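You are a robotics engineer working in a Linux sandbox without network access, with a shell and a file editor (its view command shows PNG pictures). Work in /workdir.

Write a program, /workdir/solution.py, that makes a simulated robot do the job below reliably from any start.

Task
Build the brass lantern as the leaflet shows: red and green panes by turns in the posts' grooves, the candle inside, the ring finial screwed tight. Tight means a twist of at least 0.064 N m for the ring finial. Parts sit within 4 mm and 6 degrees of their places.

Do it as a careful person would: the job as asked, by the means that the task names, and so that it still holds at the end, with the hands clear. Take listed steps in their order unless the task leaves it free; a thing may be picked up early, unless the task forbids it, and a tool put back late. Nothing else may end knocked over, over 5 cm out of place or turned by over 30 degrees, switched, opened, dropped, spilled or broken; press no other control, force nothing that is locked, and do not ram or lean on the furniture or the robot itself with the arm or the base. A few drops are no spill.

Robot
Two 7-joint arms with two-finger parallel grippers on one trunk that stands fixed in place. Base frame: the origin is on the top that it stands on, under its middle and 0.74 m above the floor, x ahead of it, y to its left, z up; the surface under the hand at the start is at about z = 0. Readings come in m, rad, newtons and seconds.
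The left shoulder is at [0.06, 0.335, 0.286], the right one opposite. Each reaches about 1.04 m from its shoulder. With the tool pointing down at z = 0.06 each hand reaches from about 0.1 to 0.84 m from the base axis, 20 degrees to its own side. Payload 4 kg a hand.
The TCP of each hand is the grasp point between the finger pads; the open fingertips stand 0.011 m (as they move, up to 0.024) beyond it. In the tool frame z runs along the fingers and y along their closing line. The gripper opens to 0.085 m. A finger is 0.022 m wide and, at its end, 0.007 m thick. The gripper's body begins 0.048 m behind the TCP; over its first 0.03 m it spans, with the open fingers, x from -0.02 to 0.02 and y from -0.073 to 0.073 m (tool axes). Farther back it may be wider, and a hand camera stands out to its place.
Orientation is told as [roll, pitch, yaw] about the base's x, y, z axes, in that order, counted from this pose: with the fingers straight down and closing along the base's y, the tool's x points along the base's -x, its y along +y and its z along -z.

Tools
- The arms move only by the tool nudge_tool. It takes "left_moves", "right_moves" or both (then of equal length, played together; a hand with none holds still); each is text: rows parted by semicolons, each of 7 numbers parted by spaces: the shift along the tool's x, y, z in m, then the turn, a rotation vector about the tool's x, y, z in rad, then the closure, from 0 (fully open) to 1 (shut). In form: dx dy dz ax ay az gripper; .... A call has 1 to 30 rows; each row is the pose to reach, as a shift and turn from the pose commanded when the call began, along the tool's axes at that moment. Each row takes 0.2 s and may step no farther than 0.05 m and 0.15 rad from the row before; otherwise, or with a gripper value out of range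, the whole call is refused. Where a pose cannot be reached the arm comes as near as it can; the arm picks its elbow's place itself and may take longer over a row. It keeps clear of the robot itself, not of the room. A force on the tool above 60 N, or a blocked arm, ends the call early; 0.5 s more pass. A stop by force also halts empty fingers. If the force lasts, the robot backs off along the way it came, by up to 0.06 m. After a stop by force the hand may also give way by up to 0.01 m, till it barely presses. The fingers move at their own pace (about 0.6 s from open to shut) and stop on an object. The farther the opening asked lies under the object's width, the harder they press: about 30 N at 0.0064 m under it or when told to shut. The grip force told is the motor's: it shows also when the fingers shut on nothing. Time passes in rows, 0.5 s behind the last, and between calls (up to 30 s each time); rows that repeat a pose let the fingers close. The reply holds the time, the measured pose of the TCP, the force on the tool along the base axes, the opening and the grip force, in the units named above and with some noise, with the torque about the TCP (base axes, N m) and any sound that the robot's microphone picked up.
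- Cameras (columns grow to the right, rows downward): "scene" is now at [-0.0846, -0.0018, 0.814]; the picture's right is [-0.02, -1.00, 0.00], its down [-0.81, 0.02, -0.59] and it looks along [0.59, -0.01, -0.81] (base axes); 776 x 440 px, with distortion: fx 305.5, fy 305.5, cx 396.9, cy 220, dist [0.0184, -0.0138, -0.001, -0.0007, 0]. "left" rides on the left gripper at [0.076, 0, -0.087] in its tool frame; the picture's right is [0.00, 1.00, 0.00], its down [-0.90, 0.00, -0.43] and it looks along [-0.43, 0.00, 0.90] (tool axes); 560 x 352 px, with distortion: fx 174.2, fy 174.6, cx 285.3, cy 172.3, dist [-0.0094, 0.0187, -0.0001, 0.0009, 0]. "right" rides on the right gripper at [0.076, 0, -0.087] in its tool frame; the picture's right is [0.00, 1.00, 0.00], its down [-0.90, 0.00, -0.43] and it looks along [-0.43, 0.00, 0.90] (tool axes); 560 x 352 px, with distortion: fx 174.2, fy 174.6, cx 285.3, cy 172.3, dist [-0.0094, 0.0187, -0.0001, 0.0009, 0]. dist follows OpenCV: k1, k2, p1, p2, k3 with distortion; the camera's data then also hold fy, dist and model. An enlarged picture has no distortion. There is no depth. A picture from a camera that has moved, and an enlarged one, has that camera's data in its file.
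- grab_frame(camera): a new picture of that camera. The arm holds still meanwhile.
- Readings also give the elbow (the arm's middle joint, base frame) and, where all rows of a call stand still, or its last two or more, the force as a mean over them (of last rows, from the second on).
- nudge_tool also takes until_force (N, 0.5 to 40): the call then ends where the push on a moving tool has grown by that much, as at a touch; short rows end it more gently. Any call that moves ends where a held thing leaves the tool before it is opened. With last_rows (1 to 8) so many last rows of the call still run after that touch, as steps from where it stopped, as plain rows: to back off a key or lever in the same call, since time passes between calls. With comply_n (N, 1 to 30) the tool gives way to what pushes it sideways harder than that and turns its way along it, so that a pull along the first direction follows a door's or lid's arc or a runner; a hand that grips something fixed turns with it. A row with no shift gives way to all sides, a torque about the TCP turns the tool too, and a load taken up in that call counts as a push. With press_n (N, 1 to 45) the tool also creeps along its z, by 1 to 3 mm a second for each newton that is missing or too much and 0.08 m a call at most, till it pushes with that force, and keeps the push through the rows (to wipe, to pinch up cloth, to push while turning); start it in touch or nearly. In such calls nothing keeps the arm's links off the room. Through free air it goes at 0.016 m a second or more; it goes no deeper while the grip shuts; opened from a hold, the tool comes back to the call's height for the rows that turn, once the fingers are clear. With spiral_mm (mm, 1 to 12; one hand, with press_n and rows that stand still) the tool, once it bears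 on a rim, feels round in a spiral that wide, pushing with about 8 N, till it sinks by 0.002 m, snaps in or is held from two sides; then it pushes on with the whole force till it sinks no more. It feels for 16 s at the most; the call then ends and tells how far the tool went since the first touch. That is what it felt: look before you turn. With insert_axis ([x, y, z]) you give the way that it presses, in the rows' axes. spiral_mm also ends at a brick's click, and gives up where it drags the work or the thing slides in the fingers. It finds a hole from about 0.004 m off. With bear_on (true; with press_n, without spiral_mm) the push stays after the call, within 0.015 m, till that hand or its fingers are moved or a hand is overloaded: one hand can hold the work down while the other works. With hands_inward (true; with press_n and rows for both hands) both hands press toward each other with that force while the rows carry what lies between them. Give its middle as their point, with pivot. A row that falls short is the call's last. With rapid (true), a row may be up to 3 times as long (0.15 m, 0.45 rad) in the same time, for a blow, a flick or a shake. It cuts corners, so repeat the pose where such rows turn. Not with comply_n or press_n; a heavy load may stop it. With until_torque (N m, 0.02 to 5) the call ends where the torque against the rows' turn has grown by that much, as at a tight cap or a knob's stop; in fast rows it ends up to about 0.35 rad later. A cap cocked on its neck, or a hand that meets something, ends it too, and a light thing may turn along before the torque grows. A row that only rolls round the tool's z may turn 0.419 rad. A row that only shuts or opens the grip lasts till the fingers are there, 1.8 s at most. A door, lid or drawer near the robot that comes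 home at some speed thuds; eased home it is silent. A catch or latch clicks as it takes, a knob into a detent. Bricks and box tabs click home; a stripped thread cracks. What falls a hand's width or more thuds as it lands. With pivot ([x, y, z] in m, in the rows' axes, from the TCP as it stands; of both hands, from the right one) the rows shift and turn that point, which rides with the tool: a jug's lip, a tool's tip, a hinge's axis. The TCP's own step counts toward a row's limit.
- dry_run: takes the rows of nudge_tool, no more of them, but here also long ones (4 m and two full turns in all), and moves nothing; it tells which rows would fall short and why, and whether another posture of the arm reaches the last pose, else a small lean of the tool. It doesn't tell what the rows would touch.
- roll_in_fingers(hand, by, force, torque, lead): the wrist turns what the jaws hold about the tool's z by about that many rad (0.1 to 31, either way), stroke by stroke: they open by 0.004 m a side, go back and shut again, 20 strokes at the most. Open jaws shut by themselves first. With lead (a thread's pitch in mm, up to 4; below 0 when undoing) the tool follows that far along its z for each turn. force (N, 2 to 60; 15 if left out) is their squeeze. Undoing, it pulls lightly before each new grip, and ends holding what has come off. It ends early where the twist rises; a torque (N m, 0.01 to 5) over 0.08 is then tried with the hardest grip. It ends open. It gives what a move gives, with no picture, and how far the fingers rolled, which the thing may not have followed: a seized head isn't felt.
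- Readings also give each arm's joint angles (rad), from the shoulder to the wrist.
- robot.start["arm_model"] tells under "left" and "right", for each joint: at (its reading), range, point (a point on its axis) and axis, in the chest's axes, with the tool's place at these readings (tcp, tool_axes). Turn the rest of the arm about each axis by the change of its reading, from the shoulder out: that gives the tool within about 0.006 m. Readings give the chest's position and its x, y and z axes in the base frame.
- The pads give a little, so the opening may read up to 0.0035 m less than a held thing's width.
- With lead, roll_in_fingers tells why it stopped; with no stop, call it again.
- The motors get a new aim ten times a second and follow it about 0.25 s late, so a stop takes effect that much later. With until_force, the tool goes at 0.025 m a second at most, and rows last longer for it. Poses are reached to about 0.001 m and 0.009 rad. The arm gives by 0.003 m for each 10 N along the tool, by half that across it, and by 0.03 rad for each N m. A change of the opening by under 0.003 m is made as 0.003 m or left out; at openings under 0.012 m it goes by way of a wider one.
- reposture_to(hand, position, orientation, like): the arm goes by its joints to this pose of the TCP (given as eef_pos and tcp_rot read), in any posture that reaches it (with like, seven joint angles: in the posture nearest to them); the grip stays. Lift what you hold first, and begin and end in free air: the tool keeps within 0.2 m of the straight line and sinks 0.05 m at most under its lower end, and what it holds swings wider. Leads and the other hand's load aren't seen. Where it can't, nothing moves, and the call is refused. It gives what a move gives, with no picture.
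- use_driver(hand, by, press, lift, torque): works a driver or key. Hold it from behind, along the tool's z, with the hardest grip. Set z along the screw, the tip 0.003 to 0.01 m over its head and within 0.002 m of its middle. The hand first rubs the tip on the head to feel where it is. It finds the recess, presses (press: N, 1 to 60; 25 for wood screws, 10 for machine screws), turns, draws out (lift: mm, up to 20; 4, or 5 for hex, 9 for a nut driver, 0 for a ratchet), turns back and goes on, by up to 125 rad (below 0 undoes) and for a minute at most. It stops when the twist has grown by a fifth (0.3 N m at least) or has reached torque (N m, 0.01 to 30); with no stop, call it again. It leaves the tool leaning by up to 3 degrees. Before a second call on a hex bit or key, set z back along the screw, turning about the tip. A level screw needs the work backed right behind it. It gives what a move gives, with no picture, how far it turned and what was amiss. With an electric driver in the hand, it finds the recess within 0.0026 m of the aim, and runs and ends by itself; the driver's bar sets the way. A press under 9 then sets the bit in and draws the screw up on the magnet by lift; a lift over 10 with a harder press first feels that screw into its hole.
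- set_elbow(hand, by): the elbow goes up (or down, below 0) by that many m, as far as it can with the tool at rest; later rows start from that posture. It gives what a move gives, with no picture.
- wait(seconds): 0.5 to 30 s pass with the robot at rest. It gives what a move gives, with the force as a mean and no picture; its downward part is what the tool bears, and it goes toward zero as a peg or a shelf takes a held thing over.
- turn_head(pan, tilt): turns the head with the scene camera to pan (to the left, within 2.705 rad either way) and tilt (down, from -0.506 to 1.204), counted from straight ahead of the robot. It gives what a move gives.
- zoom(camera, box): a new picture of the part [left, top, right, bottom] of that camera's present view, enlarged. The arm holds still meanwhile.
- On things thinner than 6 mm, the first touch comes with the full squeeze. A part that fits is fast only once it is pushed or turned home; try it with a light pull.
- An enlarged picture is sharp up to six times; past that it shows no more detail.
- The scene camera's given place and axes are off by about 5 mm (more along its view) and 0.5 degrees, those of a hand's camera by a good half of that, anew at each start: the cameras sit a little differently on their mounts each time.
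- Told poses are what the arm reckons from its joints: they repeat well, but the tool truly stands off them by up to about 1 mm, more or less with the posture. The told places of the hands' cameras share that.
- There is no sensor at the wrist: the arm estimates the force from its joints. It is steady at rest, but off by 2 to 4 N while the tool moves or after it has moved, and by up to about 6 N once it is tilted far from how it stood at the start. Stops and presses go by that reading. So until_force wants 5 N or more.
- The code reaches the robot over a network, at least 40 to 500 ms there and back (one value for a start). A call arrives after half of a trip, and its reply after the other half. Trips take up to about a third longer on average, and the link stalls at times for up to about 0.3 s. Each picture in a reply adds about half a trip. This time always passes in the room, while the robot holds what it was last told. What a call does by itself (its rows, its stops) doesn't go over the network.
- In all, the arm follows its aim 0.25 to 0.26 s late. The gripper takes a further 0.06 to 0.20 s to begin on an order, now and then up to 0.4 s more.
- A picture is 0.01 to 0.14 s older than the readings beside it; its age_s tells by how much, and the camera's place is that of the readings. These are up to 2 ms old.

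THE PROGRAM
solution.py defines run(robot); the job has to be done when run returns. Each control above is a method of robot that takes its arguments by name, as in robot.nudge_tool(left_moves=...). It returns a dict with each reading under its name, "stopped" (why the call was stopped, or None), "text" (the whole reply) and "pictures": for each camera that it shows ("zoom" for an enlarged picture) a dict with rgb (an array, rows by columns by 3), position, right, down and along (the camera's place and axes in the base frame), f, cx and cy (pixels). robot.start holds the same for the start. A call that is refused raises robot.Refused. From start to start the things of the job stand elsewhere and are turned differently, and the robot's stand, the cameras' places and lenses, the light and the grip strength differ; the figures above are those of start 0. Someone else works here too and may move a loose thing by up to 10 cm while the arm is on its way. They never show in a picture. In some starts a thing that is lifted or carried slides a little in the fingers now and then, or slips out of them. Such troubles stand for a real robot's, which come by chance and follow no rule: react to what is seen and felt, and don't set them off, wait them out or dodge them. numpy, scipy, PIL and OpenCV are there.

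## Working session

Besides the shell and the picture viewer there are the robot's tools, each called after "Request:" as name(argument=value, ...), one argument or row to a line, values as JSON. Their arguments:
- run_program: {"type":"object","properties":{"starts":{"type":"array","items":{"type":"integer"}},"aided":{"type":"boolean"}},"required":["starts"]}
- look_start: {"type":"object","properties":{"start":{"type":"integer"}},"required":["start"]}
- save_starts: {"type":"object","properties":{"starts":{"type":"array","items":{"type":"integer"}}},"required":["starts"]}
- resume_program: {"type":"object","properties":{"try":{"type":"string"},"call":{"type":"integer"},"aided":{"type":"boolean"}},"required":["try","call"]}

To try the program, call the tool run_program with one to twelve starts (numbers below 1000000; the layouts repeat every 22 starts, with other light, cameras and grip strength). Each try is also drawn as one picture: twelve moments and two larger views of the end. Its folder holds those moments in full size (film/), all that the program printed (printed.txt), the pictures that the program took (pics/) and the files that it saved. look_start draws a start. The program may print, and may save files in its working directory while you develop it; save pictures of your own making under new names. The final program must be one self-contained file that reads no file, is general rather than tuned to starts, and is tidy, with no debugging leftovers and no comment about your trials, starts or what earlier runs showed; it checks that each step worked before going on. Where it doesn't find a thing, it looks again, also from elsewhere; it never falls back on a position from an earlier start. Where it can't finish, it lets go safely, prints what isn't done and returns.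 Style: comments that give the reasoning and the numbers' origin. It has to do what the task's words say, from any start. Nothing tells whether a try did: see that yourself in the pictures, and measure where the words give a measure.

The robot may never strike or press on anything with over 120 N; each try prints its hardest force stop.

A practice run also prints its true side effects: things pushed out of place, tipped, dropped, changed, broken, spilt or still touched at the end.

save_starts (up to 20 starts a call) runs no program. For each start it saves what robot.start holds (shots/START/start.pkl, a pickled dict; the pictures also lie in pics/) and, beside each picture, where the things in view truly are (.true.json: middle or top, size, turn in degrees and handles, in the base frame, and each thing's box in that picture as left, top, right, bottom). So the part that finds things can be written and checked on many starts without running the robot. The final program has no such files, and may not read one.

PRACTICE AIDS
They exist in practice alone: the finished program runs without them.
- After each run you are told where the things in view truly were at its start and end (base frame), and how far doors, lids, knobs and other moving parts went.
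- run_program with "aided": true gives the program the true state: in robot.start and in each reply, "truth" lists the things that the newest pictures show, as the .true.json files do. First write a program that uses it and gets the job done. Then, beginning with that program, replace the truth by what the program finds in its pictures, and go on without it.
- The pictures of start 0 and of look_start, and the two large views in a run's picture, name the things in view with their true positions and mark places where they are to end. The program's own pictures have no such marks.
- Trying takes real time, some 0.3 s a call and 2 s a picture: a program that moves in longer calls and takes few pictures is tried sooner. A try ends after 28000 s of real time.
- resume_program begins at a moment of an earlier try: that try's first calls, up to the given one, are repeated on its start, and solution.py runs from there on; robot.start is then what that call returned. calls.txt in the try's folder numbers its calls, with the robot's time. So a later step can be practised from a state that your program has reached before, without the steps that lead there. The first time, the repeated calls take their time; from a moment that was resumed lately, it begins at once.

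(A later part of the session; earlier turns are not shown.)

```bash
cd /workdir; sed -n 1,480p dev/src/e_job.py
```

```text
# ------------------------------------------------------------------------------------- parts

def spun(poses, period, step):
    return [turn(angle) @ T for T in poses for angle in np.arange(0, period - 1e-6, step)]


def turned(T, pivot, rotations):
    """The pose turned about a point by each of the rotation vectors."""
    return [pose(pivot, rotation) @ pose(-pivot) @ T for rotation in rotations]


def spun_on_axis(poses, step):
    return [T @ turn(angle) for T in poses for angle in np.arange(0, 2 * PI, step)]


def apart(shape, A, B):
    return norm(apply(A, shape.middle) - apply(B, shape.middle))


def gape(width):
    """How far the fingers open for a fallen part. For a pane's 50 mm that is less than the ribs' length of 60."""
    return width + (0.008 if width > 0.03 else 0.015)


def lying(radius, middle):
    """On its side, with its top toward +x and its own x upward."""
    return pose((0, 0, radius), (0, PI / 2, 0)) @ lift(-middle) @ turn(PI)


def lies(T):
    return tilt_of(T) > 1


def face_up(T):
    """The pose rolled about its axis to have its x upward, like `lying`."""
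    return T @ turn(np.arctan2(T[2, 1], T[2, 0]))


def askew(T):
    """In its rack a post leans by 4 degrees at most, a pane by 6."""
    return tilt_of(T) > np.radians(10)


def prop_of(T):
    """What a pane leans on may be hidden under it: it is a pane in its slot, 108 mm high and pushed over."""
    toward = unit(T[:3, 2] * (1, 1, 0))
    touch = apply(T, min(0.1, (0.106 - T[2, 3]) / T[2, 2]) * UP) + 0.003 * toward
    return pose(touch, 0.1 * np.cross(UP, toward)) @ turn(yaw_of(T)) @ lift(0.008 - touch[2])


def toppled(shape, tilts, rolls, heights):
    """The shape rolled about its axis and tilted (degrees), over the origin, with its lowest corner at the heights."""
    poses = [pose(rotation=(0, tilt, 0)) @ turn(roll) for tilt, roll in np.radians(list(product(tilts, rolls)))]
    return [pose((*-apply(T, shape.middle)[:2], height - apply(T, shape.corners)[:, 2].min())) @ T
            for T, height in product(poses, heights)]


def ends(part, T):
    """The pose, and the pose end for end."""
    return [T, T @ pose(part.shape.top, (PI, 0, 0))]


def from_above(height, count, x=0.0, first=0.0):
    return [tool((x, 0, height), first + k * 2 * PI / count) for k in range(count)]


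class Part:
    """A kind of part: how to spot it and how to take it.

    `rests` pairs the shapes to search for with the poses in which it comes, `falls` with those in
    which it may lie after a fall. A fit on it scores at least `least`, which is three quarters of
    its usual score. The fingers, open by `opening`, take it from above at one of the `grasps`,
    where it is `width` wide. It enters its seat by `depth`. A short one that lies on its side is
    taken at its `waist`, so far from its foot.
    """

    def __init__(self, shape, rests, falls=(), least=0, grasps=(), width=0, opening=OPEN, depth=0, waist=0):
        self.shape, self.name, self.rests, self.falls = shape, shape.name, list(rests), list(falls)
        self.least, self.grasps, self.width, self.opening = least, grasps, width, opening
        self.depth, self.waist = depth, waist
        self.racked = shape.top[2] > 0.09  # posts and panes cannot stand by themselves

    def side_grasp(self, angle, roll=0.0, lower=0.0):
        """For the part as `lying` has it: the tool at that angle to its axis, the camera toward its top.

        It may be rolled about the axis and lie lower than the waist. The fingertips' lowest corner
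        stays 1.5 mm above what a round part lies on.
        """
        droop = 0.011 * abs(np.cos(angle)) + (self.width / 2 + 0.0125) * abs(np.sin(roll))
        beyond = (self.width / 2 - 0.0015 - droop) / np.sin(angle)
        return turn(roll) @ tool((self.waist - lower) * UP, 0, (0, angle, 0)) @ lift(beyond - finger_reach(self.width))

    def side_grasps(self):
        """All of them, as (extra price, grasp); the less usual ones are for getting it out of a corner."""
        leans = (0, PI / 2, 0), (0.4, SLANT, 0), (0.4, PI - SLANT, 0), (1.5, PI / 2, 0.3), (1.5, PI / 2, -0.3)
        return [(extra + 20 * lower, self.side_grasp(angle, roll, lower) @ turn(spin)) for (extra, angle, roll), lower, spin
                in product(leans, np.arange(0, self.waist - 0.01, 0.014), (0, PI))]


# Loose parts lie on the table or on a tray 8 mm high, or lean on a tray's edge; so the search is 4 mm up.
HALFWAY = lift(0.004)
BASE_PART = Part(BASE, [(BASE, spun([lift(0)], SIXTH, PI / 45))])
CUP_PART = Part(CUP, [(CUP, [HALFWAY] + spun([pose((0, 0, 0.006), (0.35, 0, 0))], 2 * PI, PI / 4))],
                [(CUP, spun([HALFWAY @ lying(0.015, 0.014)], 2 * PI, PI / 9))], 0.54,
                from_above(0.036, 24), width=0.030, opening=0.052, depth=0.008, waist=0.017)
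CANDLE_PART = Part(CANDLE, [(draw_top("candle", "wax", ring(10.5, 61.5), 0), [HALFWAY]),
                            (CANDLE, spun([HALFWAY @ lying(0.0105, 0.03)], PI, PI / 18))], [], 0.6,
                   from_above(0.064, 24), width=0.021, opening=0.042, depth=0.0223, waist=0.04)
# A fallen post or pane may lean on its fellows, or lie across the holders and ribs, which are 14 mm high.
TILTS, HEIGHTS = (14, 23, 32, 43, 55, 67, 79, 90), (0.005, 0.017)
POST_FALLS = spun(toppled(ROD, TILTS, [0], HEIGHTS), 2 * PI, PI / 24)
POST_PART = Part(POST, [(POST, spun([lift(0.009)], 2 * PI, PI / 9))], [(ROD, POST_FALLS)], 0.45,
                 from_above(0.117, 2, -0.0016, PI / 2), width=0.0156, opening=0.034, depth=0.013)
PANE_FALLS = [T for tilts, rolls in (((6,) + TILTS, [90]), (TILTS[-3:], (68, 112)), ([90], (0, 22, 45)))
              for T in toppled(PANES["red"], tilts, rolls, HEIGHTS)]
PANE_PARTS = [Part(shape, [(draw_pane(colour, False), spun([lift(0.008)], PI, PI / 24))],
                   [(draw_pane(colour, False), spun(PANE_FALLS, 2 * PI, PI / 24))], 0.6,
                   from_above(0.105, 2), width=0.0032, opening=0.020, depth=0.104)
              for colour, shape in PANES.items()]
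CROWN_PART = Part(CROWN, [(CROWN, spun([HALFWAY], SIXTH, PI / 45))], [], 0.45,
                  from_above(0.029, 6), width=0.080, depth=0.010)
ROOF_PART = Part(ROOF, [(ROOF, spun([HALFWAY], SIXTH, PI / 30))], [], 0.4,
                 from_above(0.083, 6), width=0.0225, opening=0.042, depth=0.0133)
FINIAL_PART = Part(FINIAL, [(draw_finial(True), spun([HALFWAY], PI, PI / 8) + spun(
    [HALFWAY @ lying(0.0139, 0.02) @ turn(roll) for roll in (0, -1, 1)], 2 * PI, PI / 9))], [], 0.45,
                   from_above(0.035, 24), width=0.0278, opening=0.050, depth=0.012, waist=0.02)

GOOD = 0.38  # a fit on the right thing scores 0.45 to 0.9, one on chance edges about 0.3
CLEAR = 0.54  # in a survey, folds of cloth and the leaflet's drawings score up to about this
BY_CHANCE = 0.06  # a freer fit always gains a little; to count, it must gain more than this
HOVER = 0.015  # a held part waits so far over its seat, in case it has slid down in the fingers
TWIST = 0.15  # N m: the 0.064 asked for, and room for the 0.05 by which the wrist's reading strays
SLANT = np.radians(65)  # a lying part is stood up with the tool 25 degrees off upright, then 25 off level

# How far a thing may be from where it is thought to be: three shifts, then three turns.
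FIXED = (1e-5,) * 6
ON_TABLE = (0.005, 0.005, 0.0002, 0.002, 0.002, 0.03)
IN_RACK = (0.01, 0.01, 0.0005, 0.01, 0.01, 0.2)
LOOSE = (0.01, 0.01, 0.005, 0.2, 0.2, 0.2)
IN_SEAT = (0.002, 0.002, 0.001, 0.02, 0.02, 0.05)
HELD_FAST = (0.0005, 0.0008, 0.0005, 0.005, 0.005, 0.01)
HELD_SLID = (0.004, 0.001, 0.004, 0.01, 0.04, 0.02)
HELD_ANYHOW = (0.004, 0.002, 0.004, 0.02, 0.1, 0.2)
HELD_TOUCHED = (0.005, 0.001, 0.0005, 0.005, 0.008, 0.01)


class Piece:
    """A place in the lantern: the part for it, its seat on the base, and the pieces that form the seat."""

    def __init__(self, part, seat, bearers=()):
        self.part, self.shape, self.seat, self.bearers = part, part.shape, seat, bearers
        self.T = seat  # where it was last seen, on the base
        self.done = False


def leaflet():
    """The pieces in the leaflet's order. The sockets lie 62 mm from the base's middle."""
    cup = Piece(CUP_PART, lift(0.012))
    candle = Piece(CANDLE_PART, lift(0.018), [cup])
    posts = [Piece(POST_PART, turn(k * SIXTH) @ pose((0.062, 0, 0.013))) for k in range(6)]
    between = pose((0.062 * np.cos(PI / 6), 0, 0.026)) @ turn(PI / 2)
    panes = [Piece(PANE_PARTS[k % 2], turn((k + 0.5) * SIXTH) @ between, [posts[k], posts[(k + 1) % 6]])
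             for k in range(6)]
    crown = Piece(CROWN_PART, lift(0.120), posts)
    roof = Piece(ROOF_PART, lift(0.134), [crown])
    return [cup, candle, *posts, *panes, crown, roof, Piece(FINIAL_PART, lift(0.208), [roof])]


# --------------------------------------------------------------------------------------- job

class Job:
    def __init__(self, robot):
        self.robot = robot
        self.hands = self.left, self.right = Hand(robot, "left"), Hand(robot, "right")
        self.busy = self.left
        self.pieces = leaflet()
        self.base = {}      # its pose by hand, since the two arms' reckonings differ by 2 to 3 mm
        self.loose = {piece.part: [] for piece in self.pieces}  # by part: (score, pose) as last seen
        self.lost_at = {}   # by part: the place near which to look for it first
        self.tried = []     # the tool's poses at all grasps begun so far
        self.attempt = 0    # how often the present step has failed
        self.rejected = []  # (part, place) of finds that a closer look did not bear out
        self.holders = []   # where the posts stood
        self.home = {}      # by part: where the last one was taken from
        self.shaken = False  # whether what is built has to be looked over
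        self.astray = None   # the piece that was being fetched and has not been seen in its seat
        self.tight = self.straight = False

    # ---- the hands

    def use(self, hand):
        """One hand works at a time; the other waits at its side of the table."""
        if hand is not self.busy:
            self.park(self.busy)
        self.busy = hand
        return hand

    @staticmethod
    def park(hand):
        hand.travel(tool((0.45, 0.45 * hand.side, 0.33), PI), OPEN)

    def lantern(self, hand, without=None):
        """What is built so far as (shape, pose) in that hand's reckoning, the base first."""
        base = self.base[hand]
        return [(BASE, base)] + [(piece.shape, base @ piece.T) for piece in self.pieces
                                 if piece.done and piece is not without]

    def things(self, hand):
        return self.lantern(hand) + [(part.shape, T) for part, finds in self.loose.items() for _, T in finds]

    def obstacles(self, hand):
        things = self.things(hand) + [(HOLDER, T) for T in self.holders]
        return np.vstack([apply(T, np.vstack([shape.points[::3], shape.corners])) for shape, T in things])

    @staticmethod
    def room(T, opening, obstacles):
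        """How near the tool comes to anything; its body gets 8 mm of margin."""
        own = apply(inv(T), obstacles)
        return min(WRIST.clearance(own) - 0.008, draw_fingers(round(opening / MM)).clearance(own))

    def close_in(self, hand, aim, opening):
        """Travels to 3 cm short of a grasp on a fallen part, warily if there may be no room for it."""
        hand.travel(aim @ lift(-0.03), opening, wary=self.room(aim, opening, self.obstacles(hand)) < 0.004)

    def cost(self, hand, T, opening, obstacles):
        """The strain of a pose, and more for coming near other things or for having been tried before.

        Each mm under 12 mm of room counts 0.1, each under 2 mm counts 1.
        """
        room = self.room(T, opening, obstacles)
        tries = sum(norm((T - U)[:3, 3]) < 0.012 and norm((T - U)[:3, :3]) < 0.25 for U in self.tried)
        return hand.strain(T) + 100 * max(0.012 - room, 0) + 900 * max(0.002 - room, 0) + 0.4 * tries ** 2

    # ---- finding

    def survey(self, x, y):
        """Two pictures of the table round that place from 13 cm apart; gives them and the places in them."""
        hand = self.busy
        corners = [(x + dx, y + dy, 0.02) for dx in (-0.215, 0.2) for dy in (-0.22, 0.22)]
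        views = []
        for dx, dy in sorted(((0.02, -0.06), (-0.03, 0.06)), key=lambda d: abs(y + d[1] - hand.T[1, 3])):
            hand.travel(hand.drawn_in(tool((x + dx, y + dy, 0.33), PI)))
            views.append(hand.look(corners, 0))
        return views, grid((0.2, 0.24), 0.003) + (x, y, 0)

    def look_round(self, place, height, points):
        """Pictures of the points from three sides, so that a thing is seen edge on in one of them at most."""
        hand, views = self.busy, []
        overs = [hand.drawn_in(tool(place * (1, 1, 0) + height * UP, yaw * hand.side) @ pose((0.02, 0, 0)))
                 for yaw in (PI / 6, 5 * PI / 6, 9 * PI / 6)]
        for over in overs[::-1 if hand.winding(hand.T)[0] * hand.side > 0 else 1]:
            hand.travel(over, OPEN)
            views.append(hand.look(points, 0))
        return views

    def doubt(self, part, T):
        """A place counts less for each time that a closer look found nothing there."""
        middle = apply(T, part.shape.middle)
        return 0.1 * sum(other is part and norm(middle - place) < 0.015 for other, place in self.rejected) ** 2

    def spot(self, views, shifts, part, rests, count):
        """The likeliest poses of a part in a survey's pictures as (score, pose), `count` of them at most."""
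        finds = [(score - self.doubt(part, T), T) for shape, poses in rests
                 for score, T in search(views, shape, poses, shifts, 0.003, 12 * count, coloured=0.5)]
        kept = []
        for score, T in sorted(finds, key=lambda f: -f[0]):
            if score > 0.42 and all(apart(part.shape, T, U) > 0.027 for _, U in kept):
                kept.append((score, T))
        note("survey", part.name, [(round(float(s), 2), show(T)) for s, T in kept[:count + 1]])
        return kept[:count]

    def wanted(self, part):
        """How many of that kind are neither built in nor known to lie somewhere."""
        return sum(piece.part is part for piece in self.undone()) - len(self.loose[part])

    def find_parts(self, x, y, parts, fallen=False):
        """Surveys round that place and notes where the parts are; what is known is left out of the search."""
        hand = self.use(self.left if y > 0 else self.right)
        views, shifts = self.survey(x, y)
        for part in parts:
            self.loose[part] = []
            for view, (shape, T) in product(views, self.things(hand)):
                view.ignore(shape, T)
            self.loose[part] = self.spot(views, shifts, part, part.rests + part.falls * fallen, self.wanted(part))
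            self.lost_at[part] = np.array([x, y, 0])
            for _, T in self.loose[part]: mark(views, part.shape, T)

    def sort_out(self, x, y, parts):
        """Finds the posts, or the panes, within 17 cm of that place, whether they stand, lean or lie.

        The clearest is taken first and uses up its edges, so that none is made up of two others' edges.
        Most will stand as they stood, so those poses are tried too, and standing counts a little extra.
        """
        hand, place = self.use(self.left if y > 0 else self.right), np.array([x, y, 0])
        views = self.look_round(place, 0.28, place + ring(0.17, 0.03))
        known = [(part, (part.falls if askew(T) else part.rests)[0][0], U)
                 for part in parts for _, T in self.loose[part] if norm(T[:3, 3] - place) < 0.17
                 for U in turned(T, T[:3, 3], grid((0.11, 0), 0.05, T[:3, :2].T))]
        for part in parts:
            self.loose[part] = [(score, T) for score, T in self.loose[part] if norm(T[:3, 3] - place) >= 0.17]
        for view, part in product(views, parts):
            view.count_glare(part.shape.colour)
        for view, (shape, T) in product(views, self.things(hand)):
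            view.ignore(shape, T)

        def finds(kinds, coloured):
            return [(part, shape, T) for part, [(shape, poses)] in kinds if self.wanted(part)
                    for _, T in search(views, shape, poses, grid(0.17, 0.003) + place, 0.003, 80, coloured)]

        def score(find, grain=0.002):
            part, shape, T = find
            twin = any(apart(shape, T, U) < 0.008 for _, U in self.loose[part])
            return agreement(views, shape, T, grain) - self.doubt(part, T) - twin + BY_CHANCE * (not askew(T))

        falls = known + finds([(part, part.falls) for part in parts], 0.45)
        # A standing pane is seen at a glancing angle, and then shows little of its colour.
        while pool := finds([(part, part.rests) for part in parts], 0.2) + [f for f in falls if self.wanted(f[0])]:
            part, shape, T = best = max(((part, shape, refine(views, shape, T, LOOSE, (2, 1.4, 1, 0.7))[1])
                                         for part, shape, T in sorted(pool, key=lambda f: -score(f, 0.003))[:8]),
                                        key=score)
            note("sorted", part.name, round(score(best), 2), "mid", (apply(T, shape.middle) * 1000).round(1), T[:3, 2].round(2))
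            if score(best) < 0.5:  # true ones score 0.55 to 0.9, and what is left of their edges up to 0.45
                return
            mark(views, shape, T)
            self.loose[part].append((max(score(best), CLEAR), T))
            for view in views:
                view.explain(shape, T)

    def look_for(self, part):
        """Looks where the part was lost, then to either side of that, then nearer to the robot."""
        x, y = np.clip(self.lost_at[part][:2], (0.47, -0.35), (0.56, 0.35))
        side = np.sign(y)
        for x, y in ((x, y), (0.53, y - 0.2 * side), (0.55, y + 0.15 * side), (0.38, 0.38 * side), (0.36, 0.1 * side),
                     (0.53, y - 0.5 * side), (0.38, -0.38 * side)):
            if part.racked:
                self.sort_out(x, y, PANE_PARTS if part in PANE_PARTS else [part])
            else:
                self.find_parts(x, y, [part], fallen=True)
            if self.loose[part]:
                return
        raise Trouble(f"no {part.name} is to be seen")

    def find_base(self):
        """The base's rough pose, turned as it was before if it has been seen before."""
        for y in (0.0, 0.15 * self.busy.side, -0.1 * self.busy.side):
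            views, shifts = self.survey(0.55, y)
            for _, T in self.spot(views, shifts, BASE_PART, BASE_PART.rests, 1):
                return alike(BASE, T, next(iter(self.base.values()), T))
        raise Trouble("the base is not to be seen")

    @staticmethod
    def see_base(hand, rough):
        """A close picture of the base; gives it and the base's pose as that picture has it.

        The base may be 15 mm and 2 degrees off, and the camera 15 mm along its view, which is
        three times the error that is to be expected of it.
        """
        view = hand.look(apply(rough, BASE.corners), 0.015)
        poses = [pose(nearer * view.T[:3, 2]) @ rough @ turn(angle)
                 for nearer, angle in product(np.linspace(-0.015, 0.015, 11), np.linspace(-0.04, 0.04, 5))]
        score, T = locate([view], BASE, rough, poses, grid(0.015, 0.0015), (0.015, 0.015, 0.015, 0.01, 0.01, 0.05))
        note("cal", round(score, 2), show(T))
        if score < GOOD:
            raise Trouble("the base is not where it was seen")
        return view, T

    def follow_base(self):
        """Finds the base anew after it has been moved."""
        hand, rough = self.busy, self.find_base()
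        hand.travel(hand.drawn_in(tool(rough[:3, 3] + (-0.04, 0, 0.2), PI)))
        view, T = self.see_base(hand, rough)
        _, T = refine([view], BASE, rough, (0.02, 0.02) + ON_TABLE[2:], start=T)
        moved = T @ inv(self.base[hand])
        self.base = {hand: moved @ base for hand, base in self.base.items()}

    def calibrate(self, hand, rough):
        """Finds how the hand's camera truly sits, and the base, from pictures all round the base."""
        views, seen = [], []
        for shift, yaw in (((0, 0.1 * hand.side, 0.2), PI), ((0, -0.1 * hand.side, 0.2), PI), ((0, 0, 0.09), 1.4 * PI),
                           ((0, 0, 0.09), PI), ((0, 0, 0.09), 0.6 * PI), ((0.03, 0, 0.15), 0.12 * PI)):
            (hand.go if views else hand.travel)(hand.drawn_in(tool(rough[:3, 3] + shift, yaw * hand.side)))
            view, T = self.see_base(hand, rough)
            views.append(view)
            seen.append(inv(view.T) @ T)
        # The unknowns are the base's pose and the camera's, which sits about 3 mm (more along its view)
        # and 0.3 degrees off its told place; the bounds are twice that.
        sigma = np.array([0.01, 0.01, 0.00002, 0.002, 0.002, 0.05, 0.006, 0.006, 0.01, 0.01, 0.01, 0.01])
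        marks = hexagon(0.055, 0.02)

        def model(x, view):
            return inv(view.told @ pose(x[6:9], x[9:])) @ rough @ pose(x[:3], x[3:6])

        def misses(z):
            return np.concatenate([2 * (view.pixels(apply(model(z * sigma, view), marks))
                                        - view.pixels(apply(T, marks))).ravel() for view, T in zip(views, seen)] + [z])

        x = least_squares(misses, np.zeros(12), loss="soft_l1").x * sigma
        x, score = fit(views, BASE, model, sigma, (0.4, 0.3, 0.3), x)
        note("calibrated", hand.name, round(score, 2), (x * 1000).round(1), show(rough @ pose(x[:3], x[3:6])))
        if score < GOOD:
            raise Trouble("the pictures of the base do not agree")
        hand.fix, self.base[hand] = pose(x[6:9], x[9:]), rough @ pose(x[:3], x[3:6])

    @staticmethod
    def settle(views, part, T, reach=0.006):
        """The best fit near a pose, as (score, pose); a lying part is also tried end for end."""
        shape, middle = part.shape, apply(T, part.shape.middle)
        turns = np.outer(np.linspace(-0.2, 0.2, 9), UP)
        if lies(T):
            poses = turned(T, middle, np.vstack([turns, turns + PI * UP]))
        elif part is POST_PART:  # from afar it does not show which way a post faces
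            poses = spun_on_axis([T], 0.1)
        else:
            poses = turned(T, middle, turns if shape.period else grid(0.2, 0.2))
        racked = part.racked and len(views) == 1
        if len(views) > 1:
            poses = [lift(h) @ U for U in poses for h in (-0.004, 0, 0.004)]
        finds = search(views, shape, poses, grid(reach, 0.0015), 0.0015)
        score, T = max((refine(views, shape, U, IN_RACK if racked else LOOSE) for _, U in finds), key=lambda f: f[0])
        if racked:  # it may lean in its rack, and a grip that forced it upright would shove the light tray
            leans = grid((0.22, 0) if part in PANE_PARTS else 0.14, 0.027, T[:3, :2].T)
            finds = search(views, shape, turned(T, apply(T, shape.top), leans), grid(0.003, 0.0015), 0.0015)
            leaning, U = max((refine(views, shape, U, IN_RACK) for _, U in finds), key=lambda f: f[0])
            note("leaning", round(score, 2), round(leaning, 2), T[:3, 2].round(2), U[:3, 2].round(2))
            if leaning > score + BY_CHANCE:
                return leaning, U
        return score, T

    def believe(self, view, part, T):
        """Makes sure that the picture shows the part's edges and its colour at that pose."""
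        score, _ = refine([view], part.shape, T, FIXED, (0.4,))
        outline = view.pixels(view.edges(part.shape, inv(view.T) @ T)[1])
        tint = view.sample(view.tint(part.shape.colour), outline).mean() if len(outline) else 0
        note("believe", part.name, round(score, 2), "tint", round(float(tint), 2), show(T), T[:3, 2].round(2))
        mark([view], part.shape, T)
        if score < part.least * (0.8 if part.racked else 1) or tint < 0.3:  # its fellows may hide some of it
            self.rejected.append((part, apply(T, part.shape.middle)))
            raise Trouble(f"the {part.name} is not where it was seen")

    def recognise(self, hand, part, T, yaw):
        """A closer picture from beside a short part tells how it lies; gives its pose and the view."""
        place = apply(T, part.shape.middle) * (1, 1, 0)
        high = tool(place + 0.19 * UP, yaw)
        sides = [high @ pose(shift) for shift in ((-0.08, 0, 0), (-0.03, 0.09, 0), (-0.03, -0.09, 0))]
        hand.travel(min(sides, key=lambda U: max(norm(hand.stretch(U)), 0.67)), part.opening)
        view = hand.look(apply(T, part.shape.corners), 0.03)
        finds = [find for shape, poses in part.falls + part.rests for flat in (False, True)
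                 for find in search([view], shape, [U for U in poses if lies(U) == flat],
                                    grid(0.024, 0.003) + place, 0.003, 2, coloured=0.5)]
        _, T = max((self.settle([view], part, U) for _, U in finds), key=lambda f: f[0], default=(0, T))
        self.believe(view, part, T)
        return T, view

    def measure(self, hand, part, T, yaw, views):
        """Goes close over the part and adds a last picture to the views; gives the part's pose."""
        shape = part.shape
        top = apply(T, shape.middle) + 0.02 * UP if lies(T) else apply(T, shape.top)
        over, obstacles = tool(top + 0.045 * UP, yaw), self.obstacles(hand)
        while over[2, 3] < hand.skyline + 0.02 and self.room(over, part.opening, obstacles) < 0:
            over = lift(0.01) @ over
        if views:
            hand.go(raised(over, hand.T), over)
        else:
            hand.travel(over, part.opening)
        views.append(hand.look(apply(T, shape.corners), 0.015))
        _, T = self.settle(views, part, T, 0.006 if len(views) > 1 else 0.012)
        # The last picture must bear it out alone, since the part may just have been moved.
        self.believe(views[-1], part, T)
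        return T

    def study(self, hand, part, T):
        """Two close pictures of a short part that may lie on its side, from a side with room; gives its pose."""
        obstacles, place = self.obstacles(hand), apply(T, part.shape.middle) + 0.06 * UP

        def best(yaws):
            return min(yaws, key=lambda yaw: self.cost(hand, tool(place, yaw), part.opening, obstacles))

        yaw = best(np.arange(12) * PI / 6)
        T, view = self.recognise(hand, part, T, yaw)
```

```bash
cd /workdir; sed -n 481,860p dev/src/e_job.py
```

```text
        views = [view]
        if part is not CUP_PART or not lies(T):
            return self.measure(hand, part, T, yaw, views)
        # A lying cup looks alike both ways, so the camera has to face one of its ends.
        T = self.measure(hand, part, T, best(np.arctan2(T[1, 2], T[0, 2]) + np.array([0, PI])), views)
        near, far = sorted(ends(part, T), key=lambda U: norm(apply(U, CUP.top) - views[-1].T[:3, 3]))
        rim = refine(views[-1:], MOUTH, near, HELD_FAST, (0.4, 0.3))[0]
        note("rim", round(rim, 2))
        return near if rim > 0.5 else far  # a rim scores about 0.7, the bare bottom up to 0.35

    def study_fallen(self, hand, part, T):
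        """Close pictures of a post or pane that leans or lies; gives its pose.

        Where it is along its length, which end of a post is its foot and which way it faces show only now.
        """
        middle = apply(T, part.shape.middle)
        around = np.vstack([apply(T @ lift(along), part.shape.corners) for along in (-0.02, 0.02)])
        views = self.look_round(middle, 0.2, np.vstack([around, middle + ring(0.04, 0)]))
        shape, poses = part.rests[0][0], [T]
        if part is POST_PART:
            poses = spun_on_axis(ends(part, T)[:1 + lies(T)], 0.2)
            for view in views:
                view.blockers += [(shape, U) for _, U in self.loose[part]]
        shifts = grid((0.021, 0.008), 0.0015, (T[:3, 2], face_up(T)[:3, 1]))
        score, T = max((refine(views, shape, U, LOOSE, (2, 1.4, 1, 0.7, 0.5, 0.4))
                        for _, U in search(views, shape, poses, shifts, 0.002, 12)), key=lambda f: f[0])
        note("fallen", part.name, round(score, 2), "mid", (apply(T, shape.middle) * 1000).round(1), T[:3, 2].round(2), T[:3, 0].round(2))
        mark(views, shape, T)
        if score < part.least * (0.8 if part is POST_PART else 1):  # a post may lie half hidden
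            self.rejected.append((part, middle))
            raise Trouble(f"the {part.name} is not where it fell")
        return T

    # ---- taking

    @staticmethod
    def shut(hand, part, T, width, play=0.002):
        """Grips the part at T and checks the grip by its width, which the soft pads make up to 3.5 mm less."""
        opening = hand.opening
        hand.grip(0)
        note("gripped", hand.width, show(hand.T))
        if not max(width - 0.0015 - play, 0.0015) < hand.width < width + play:
            hand.grip(opening)
            raise Trouble(f"the fingers missed the {part.name}")
        hand.load = Load(part, inv(hand.T) @ T, hand.width, T)

    def take(self, hand, part, T, grasp):
        """Goes down over the part by feel and grips it; the fingers centre it as the grasp has it.

        A finger may come down on a tray's edge beside the part; 7.5 mm short still gives a grip.
        If it comes down on a neighbour that leans over, it goes in to one side and nudges that away.
        """
        aim = T @ grasp
        self.tried.append(aim)
        for aside in (0, 0.0065, -0.0065)[:1 + 2 * part.racked]:
            beside = aim @ pose((0, aside, 0))
            hand.go(hand.T @ lift(-0.015 * bool(aside)), beside @ lift(-0.03))
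            short = (inv(hand.T) @ aim)[2, 3] if hand.feel(beside, pace=0.005) else 0
            if short < 0.0075:
                break
        else:
            raise Trouble(f"the fingers met something on their way to the {part.name}")
        if aside:
            hand.go(aim @ lift(-short), pace=0.003)
        self.shut(hand, part, T, part.width)
        hand.load.held = lift(short) @ inv(grasp)

    def stand_up(self, hand, part, T):
        """Moves a short round part that lies on its side to a free place on the tray; gives its new pose.

        The tool takes it leaning and sets it on its foot leaning the other way. Where the arm
        cannot lean like that, it first lays the part down again, turned to a better side.
        """
        obstacles, T, opening = self.obstacles(hand), face_up(T), part.width + 0.011
        middle = np.mean([holder[:3, 3] for holder in self.holders], 0)
        # The tray's top reaches 0.16 m behind the posts' middle and 0.18 m to its right.
        spots = [middle * (1, 1, 0) + (x, y, 0.008)
                 for x, y in product(np.linspace(0.02, 0.13, 5), np.linspace(-0.15, 0.03, 7))]
        spots = [spot for spot in spots if norm((obstacles - spot)[:, :2], axis=1).min() > 0.035]

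        def cost(pose_of_part, grasp):
            return self.cost(hand, pose_of_part @ grasp, opening, obstacles)

        slanted = part.side_grasp(SLANT)
        stands = [pose(spot) @ turn(heading) for spot in spots for heading in np.arange(16) * PI / 8]
        plans = sorted(((cost(T, slanted) + cost(U, slanted), slanted, U) for U in stands), key=lambda p: p[0])[:3]
        lays = sorted(((cost(U, slanted), U) for U in (S @ lying(part.width / 2, part.waist) for S in stands)),
                      key=lambda p: p[0])[:8]
        # Laying it down first counts 2, as much as a bump: it is the way out, not the rule.
        takes = sorted(((2 + extra + cost(T, grasp), grasp) for extra, grasp in part.side_grasps()), key=lambda p: p[0])
        plans += [min(((now + cost(U, grasp) + later, grasp, U) for later, U in lays), key=lambda p: p[0])
                  for now, grasp in takes[:8]]
        for price, grasp, goal in sorted(plans, key=lambda p: p[0]):
            note("plan", round(price, 2), grasp is slanted, show(goal))
            if hand.reaches(T @ grasp @ lift(-0.03), goal @ grasp):
                break
        else:
            raise Trouble(f"the {part.name} lies out of reach")
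        self.tried += [T @ grasp, goal @ grasp]
        self.close_in(hand, T @ grasp, opening)
        self.take(hand, part, T, grasp)
        return self.set_down(hand, goal, 0.012)

    @staticmethod
    def set_down(hand, T, height):
        """Lowers the load from that height onto a place by feel and lets go; gives the load's pose."""
        part, held = hand.load.part, hand.load.held
        goal = T @ inv(held)
        hand.travel(lift(height) @ goal)
        hand.feel(lift(0.7 * height) @ goal, lift(-0.012) @ goal, pace=0.002)
        if part.racked and hand.T[2, 3] > goal[2, 3] + 0.008:  # it stands on the rim of its holder
            hand.feel_round()
            hand.feel(lift(goal[2, 3] - 0.012 - hand.T[2, 3]) @ hand.T)
        T = hand.T @ held
        note("set down", show(T))
        hand.grip(min(gape(hand.width), OPEN))
        hand.withdraw()
        return T

    def raise_up(self, hand, part, T):
        """Stands a short part up if it lies, and makes sure of that; gives its pose."""
        for _ in range(4):
            T = self.study(hand, part, T)
            if not lies(T):
                return T
            T = self.stand_up(hand, part, T)
        raise Trouble(f"the {part.name} does not stand up")

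    @staticmethod
    def ways_up(hand, part, fallen):
        """All ways to take up a fallen post or pane, as (extra price, its pose, grasp, width, pose for handing over).

        Taken in its upper half, with the tool at up to 45 degrees to it, it can go straight into its
        seat. Taken across, near its foot, it is held upright for the other hand. A pane is taken by
        its edges, since what it leans or lies on is in the way, or by its faces if it stands on a long edge.
        """
        if part is POST_PART:
            sides = [(fallen, inv(fallen) @ face_up(fallen) @ turn(k * PI / 6), 0.02, 0.012) for k in range(12)]
        else:
            sides = [(T, turn(k * PI / 2), *((0.05, 0.004) if k % 2 else (part.width, -0.005)))
                     for T in ends(part, fallen) for k in range(4)]
        heights = (0.105,) if part is POST_PART else (0.057, 0.066, 0.075)
        for T, side, width, beyond in sides:
            def across(height, angle, spin):
                """The fingertips pass the part's axis by `beyond`; spun, the camera faces the foot."""
                grasp = tool(height * UP, 0, (0, np.radians(angle), 0)) @ turn(spin)
                return side @ grasp @ lift(beyond - finger_reach(width))

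            if width > part.width:
                for height, angle, spin, aside in product(heights, (0, 15, 30, 45), (0, PI), (0, 0.005, -0.005)):
                    extra = 0.01 * angle + 10 * (heights[-1] - height) + 40 * abs(aside)
                    yield extra, T, across(height, angle, spin) @ pose((aside, 0, 0)), width, None
            # Held there, the tool points at the other hand. Its camera hangs 2 cm over the posts; or it
            # stands up beside the part, and then the tool must be level to leave the other hand room.
            for height, (angle, spin), heading in product((0.022, 0.035, 0.048), ((60, PI), (75, PI), (90, PI), (90, 0)),
                                                          (0.5, 0.62, 0.38)):
                upright = pose((0.47, -0.08 * hand.side, 0.255 - height)) @ turn(heading * PI * hand.side)
                extra = 1 + 0.01 * (90 - angle) + 5 * abs(height - 0.035) + abs(heading - 0.5) + 0.5 * (not spin)
                yield extra, T, across(height, angle, spin), width, upright @ inv(side)

    def plan_rescue(self, hand, piece, fallen):
        """The cheapest way to take up a fallen part that is within reach, as (its pose, grasp, width, handing over)."""
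        part, obstacles, prop, plans = piece.part, self.obstacles(hand), [], []
        if part in PANE_PARTS and not lies(fallen):
            prop = apply(prop_of(fallen), part.rests[0][0].points)
            obstacles = np.vstack([obstacles, prop])
        for extra, T, grasp, width, goal in self.ways_up(hand, part, fallen):
            aim = T @ grasp
            lean = norm(split(aim)[2])
            if lean > 0.7:  # the hand would come down on the table
                continue
            if len(prop) and draw_fingers(round(width / MM)).clearance(apply(inv(aim), prop)) < 0.005:
                continue  # the prop would come along
            if goal is None:
                end = lift(-HOVER - min(part.depth, 0.03)) @ self.over_seat(hand, piece, inv(grasp), aim)
            else:
                end = goal @ grasp
            here = max(self.cost(hand, aim, opening, obstacles) for opening in (width, gape(width)))
            price = extra + 0.5 * lean + 3 * abs(aim[2, 1]) + here + self.cost(hand, end, width, obstacles)
            plans.append((price, end, (T, grasp, width, goal)))
        for price, end, (T, grasp, width, goal) in sorted(plans, key=lambda p: p[0])[:20]:
            note("way", round(price, 2), width, show(T @ grasp), "held", show(inv(grasp)), "end", show(end), goal is not None)
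            if hand.reaches(T @ grasp @ lift(-0.03), end):
                return T, grasp, width, goal
        self.tried += [T @ grasp for _, _, (T, grasp, _, _) in sorted(plans, key=lambda p: p[0])[:20]]
        raise Trouble(f"the {part.name} lies out of reach")

    def rescue(self, hand, piece, T):
        """Takes up a post or pane that leans or lies."""
        part = piece.part
        T, grasp, width, goal = self.plan_rescue(hand, piece, T)
        self.tried.append(T @ grasp)
        self.close_in(hand, T @ grasp, gape(width))
        # A flat pane has only 3 mm to hold it by, so the fingertips go on until they meet what it lies on.
        hand.feel(T @ grasp)
        for _ in range(3):
            with suppress(Trouble):
                self.shut(hand, part, T, width, 0.005 if part is POST_PART else 0.002)
                break
            hand.go(lift(0.0015) @ hand.T)  # they may have caught the end of a rib
        else:
            raise Trouble(f"the fingers missed the {part.name}")
        hand.load.makeshift = True
        if goal is not None:
            hand.travel(goal @ inv(hand.load.held))
            self.hand_over(hand, piece)

    def hand_over(self, giver, piece):
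        """The other hand takes the post or pane that this one holds upright."""
        part, taker = piece.part, self.left if giver is self.right else self.right
        # A post rolls in the grip, so the taker first looks which way it faces.
        T = giver.T @ giver.load.held
        taker.travel(tool(apply(T, part.shape.top) + 0.05 * UP, -PI / 2 * giver.side), part.opening)
        view = taker.look(apply(T, part.shape.corners), 0.015)
        rolls = turned(T, T[:3, 3], np.outer(np.arange(0, part.shape.period, PI / 24), UP))
        _, T = locate([view], part.shape, T, rolls, grid(0.009, 0.0015), (0.01, 0.01, 0.002, 0.03, 0.03, 10))
        self.believe(view, part, T)
        grasp = self.choose_grasp(taker, piece, T)
        T = alike(part.shape, self.measure(taker, part, T, split(T @ grasp)[1], [view]), T)
        self.take(taker, part, T, grasp)
        taker.load.source = self.home.get(part, giver.load.source)
        giver.grip(giver.width + 0.02)
        back = giver.T @ lift(-0.04)
        giver.go(back, pose(-0.15 * unit(back[:3, 2] * (1, 1, 0))) @ back)
        self.use(taker)

    def over_seat(self, hand, piece, held, T=None):
        """The tool's pose that has the part wait over its seat, turned the way that is easiest from T."""
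        # Pane, crown and roof would hide their seats, so they wait beside them.
        above = lift(piece.part.depth + HOVER) @ self.seat_for(hand, piece)
        above = above @ pose((0, -0.016 * (piece.part in PANE_PARTS), 0))
        aside = pose((-0.085 * (piece.part in (CROWN_PART, ROOF_PART)), 0, 0))
        ways = [above @ turn(angle) @ inv(held) @ aside
                for angle in np.arange(0, 2 * PI - 0.01, piece.shape.period or PI / 6)]
        start = hand.winding(hand.T if T is None else T)[1]
        return min(ways, key=lambda U: hand.strain(U) + 0.05 * abs(hand.winding(U)[1] - start))

    def choose_grasp(self, hand, piece, T):
        """The grasp with most room at the part and least strain both there and at the seat."""
        obstacles, grasps = self.obstacles(hand), piece.part.grasps
        here = [self.cost(hand, T @ grasp, piece.part.opening, obstacles)
                + 0.02 * abs(hand.winding(T @ grasp)[1] - hand.winding(hand.T)[1]) for grasp in grasps]
        both = {k: here[k] + hand.strain(self.over_seat(hand, piece, inv(grasps[k]), T @ grasps[k]))
                for k in np.argsort(here)[:4]}
        return grasps[min(both, key=both.get)]

    def assign(self, piece):
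        """Chooses the hand and the loose piece for a place; gives both.

        The hand at work goes on while it has reach to spare, and what has been tried before waits.
        What leans is in its fellows' way and comes first. What lies needs room, so it comes last,
        unless it is nearer to the lantern than to its fellows. From the fourth try on, every other
        one goes the other way round. What is in doubt comes last of all.
        """
        part, order = piece.part, -1 if self.attempt in (4, 6, 8) else 1
        fellows = [T for _, T in self.loose[part] if not lies(T)]

        def demand(hand, score, T):
            place = apply(T, part.shape.middle) * (1, 1, 0)
            over_part = tool(place + part.shape.top + 0.055 * UP, 0)
            over_seat = lift(part.depth + HOVER) @ self.base[hand] @ piece.seat @ part.grasps[0]
            fetch, put = (norm(hand.stretch(U)) for U in (over_part, over_seat))
            reach = max(fetch, put, 0.705) + 0.02 * fetch + 0.001 * (hand is not self.busy)
            if lies(T):
                room = norm(place - self.base[hand][:3, 3]) - 0.06
                reach = fetch + order * (1 if any(norm(place - U[:3, 3]) < room for U in fellows) else -1)
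            elif part.racked and askew(T):
                reach -= 0.015 * order
            tries = sum(norm((U[:3, 3] - place)[:2]) < 0.02 for U in self.tried)
            return reach + 0.005 * tries ** 2 + 50 * max(CLEAR - score, 0)

        hand, k = min(product(self.hands, range(len(self.loose[part]))),
                      key=lambda c: demand(c[0], *self.loose[part][c[1]]))
        return hand, self.loose[part].pop(k)[1]

    def pick(self, piece):
        """Ends with a piece for that place hanging upright from the busy hand."""
        part = piece.part
        if all(score < CLEAR for score, _ in self.loose[part]):
            self.look_for(part)
        hand, T = self.assign(piece)
        self.astray, self.lost_at[part] = piece, apply(T, part.shape.middle)
        self.use(hand)
        if part.racked and askew(T) and askew(T := self.study_fallen(hand, part, T)):
            return self.rescue(hand, piece, T)
        views = []
        if not part.racked:
            if lies(T):
                T = self.raise_up(hand, part, T)
            T, view = self.recognise(hand, part, T, split(T @ self.choose_grasp(hand, piece, T))[1])
            if lies(T):
                self.loose[part] = [(1, T)]
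                raise Trouble(f"the {part.name} lies on its side")
            views = [view]
        T = self.measure(hand, part, T, split(T @ self.choose_grasp(hand, piece, T))[1], views)
        self.home[part] = T
        self.take(hand, part, T, self.choose_grasp(hand, piece, T))

    # ---- putting in

    @staticmethod
    def see_held(load, view):
        """Measures the load's pose in the fingers, where it may have slid or swung about the pads."""
        shape, T, pads = load.part.shape, view.tool @ load.held, view.tool @ lift(0.014)
        fast = refine([view], shape, T, HELD_FAST, frame=pads)
        swung = turned(T, pads[:3, 3], grid((0.3 if load.makeshift else 0.151, 0), 0.025, (pads[:3, 1], UP)))
        if load.makeshift and load.part is POST_PART:  # it rolls as the fingers close
            swung = [U @ turn(roll) for U in swung[::2] for roll in np.linspace(-0.6, 0.6, 13)]
        slid = locate([view], shape, T, swung, grid((0.008, 0.012), 0.0015, pads[:3, [0, 2]].T),
                      HELD_ANYHOW if load.makeshift else HELD_SLID, pads)
        for score, U in (fast, slid): D = inv(pads) @ U @ inv(T) @ pads; note("held", round(score, 2), (D[:3, 3] * 1000).round(1), np.degrees(rotation_of(D)).round(1))
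        score, T = slid if slid[0] > fast[0] + BY_CHANCE else fast
        mark([view], shape, T)
        if score > GOOD:
            load.held = inv(view.tool) @ T

    def see(self, hand, view, piece=None, twist=0.03):
        """Measures a built piece, or else the base, anew; gives the fit's score, or None if it is hidden."""
        shape, T = (piece.shape, self.base[hand] @ piece.T) if piece else (BASE, self.base[hand])
        others, view.blockers = view.blockers, []
        in_full = len(view.edges(shape, inv(view.T) @ T)[0])
        view.blockers = others + self.lantern(hand, piece)[piece is None:]
        score = None
        if len(view.edges(shape, inv(view.T) @ T)[0]) > np.clip(0.4 * in_full, 40, 150):
            poses = turned(T, T[:3, 3], grid((twist * bool(shape.period), 0), 0.029, (UP, UP)))
            score, U = locate([view], shape, T, poses, grid(0.0046, 0.0015), IN_SEAT if piece else ON_TABLE)
            mark([view], shape, U)
            note("see", shape.name, round(score, 2), "top", ((apply(U, shape.top) - apply(T, shape.top)) * 1000).round(1), np.degrees(rotation_of(inv(T) @ U)).round(1))
            if score > GOOD and piece:
                piece.T = inv(self.base[hand]) @ U
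            elif score > GOOD:
                self.base[hand] = U
        view.blockers = others
        return score

    def seat_for(self, hand, piece):
        """The seat in the hand's reckoning, moved by as much as the tops of the pieces that form it."""
        shifts = [apply(bearer.T, bearer.shape.top) - apply(bearer.seat, bearer.shape.top) for bearer in piece.bearers]
        return self.base[hand] @ pose(np.mean(shifts or [np.zeros(3)], 0) * (1, 1, 0)) @ piece.seat

    def hover(self, hand, piece):
        """Brings the load close over its seat and looks at both; gives the view."""
        load, aim = hand.load, self.over_seat(hand, piece, hand.load.held)
        if norm((aim - hand.T)[:2, 3]) > 0.1:
            hand.travel(aim)
        else:
            hand.go(raised(hand.T, aim), aim)
        marks = [apply(self.base[hand] @ bearer.T, bearer.shape.corners) for bearer in piece.bearers]
        marks = marks or [apply(self.base[hand], BASE.corners)]
        view = hand.look(np.vstack(marks + [apply(hand.T @ load.held, piece.shape.corners)]), 0.008)
        if piece.part not in PANE_PARTS or load.makeshift:
            self.see_held(load, view)
        view.blockers.append((piece.shape, view.tool @ load.held))
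        for bearer in piece.bearers:
            self.see(hand, view, bearer)
        if not piece.bearers and (self.see(hand, view) or 0) < GOOD:
            raise Mishap("the base is not where it was")
        view.blockers.pop()
        return view

    @staticmethod
    def feed_pane(hand, view, seat):
        """Gets a pane's foot into the two grooves; tells whether it is in.

        The grooves leave it only 0.8 mm either way along its width, but the posts lean aside at a
        touch. So it is tilted by 12 degrees, which makes one corner 10 mm lower than the other.
        That corner goes in 2 mm short of its post and then nudges the post away, which makes
        room for the other corner.
        """
        load = hand.load
        mouth, tilt = seat @ lift(load.part.depth), np.radians(12)
        side = min((1, -1), key=lambda s: hand.strain(mouth @ pose(0.012 * UP, (0, tilt * s, 0)) @ inv(load.held)))

        def foot(along, height, angle=0.0, across=0.0):
            """The tool's pose for the pane's foot at that place, counted from between the posts' tops."""
            return mouth @ pose((along * side, across, height), (0, angle * side, 0)) @ inv(load.held)

        # Seen edge on, a slide down in the fingers looks like one along them; a touch on a post tells which.
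        if not hand.feel(foot(-0.012, HOVER - 0.002), foot(-0.012, -0.012), pace=0.002):
            return False
```

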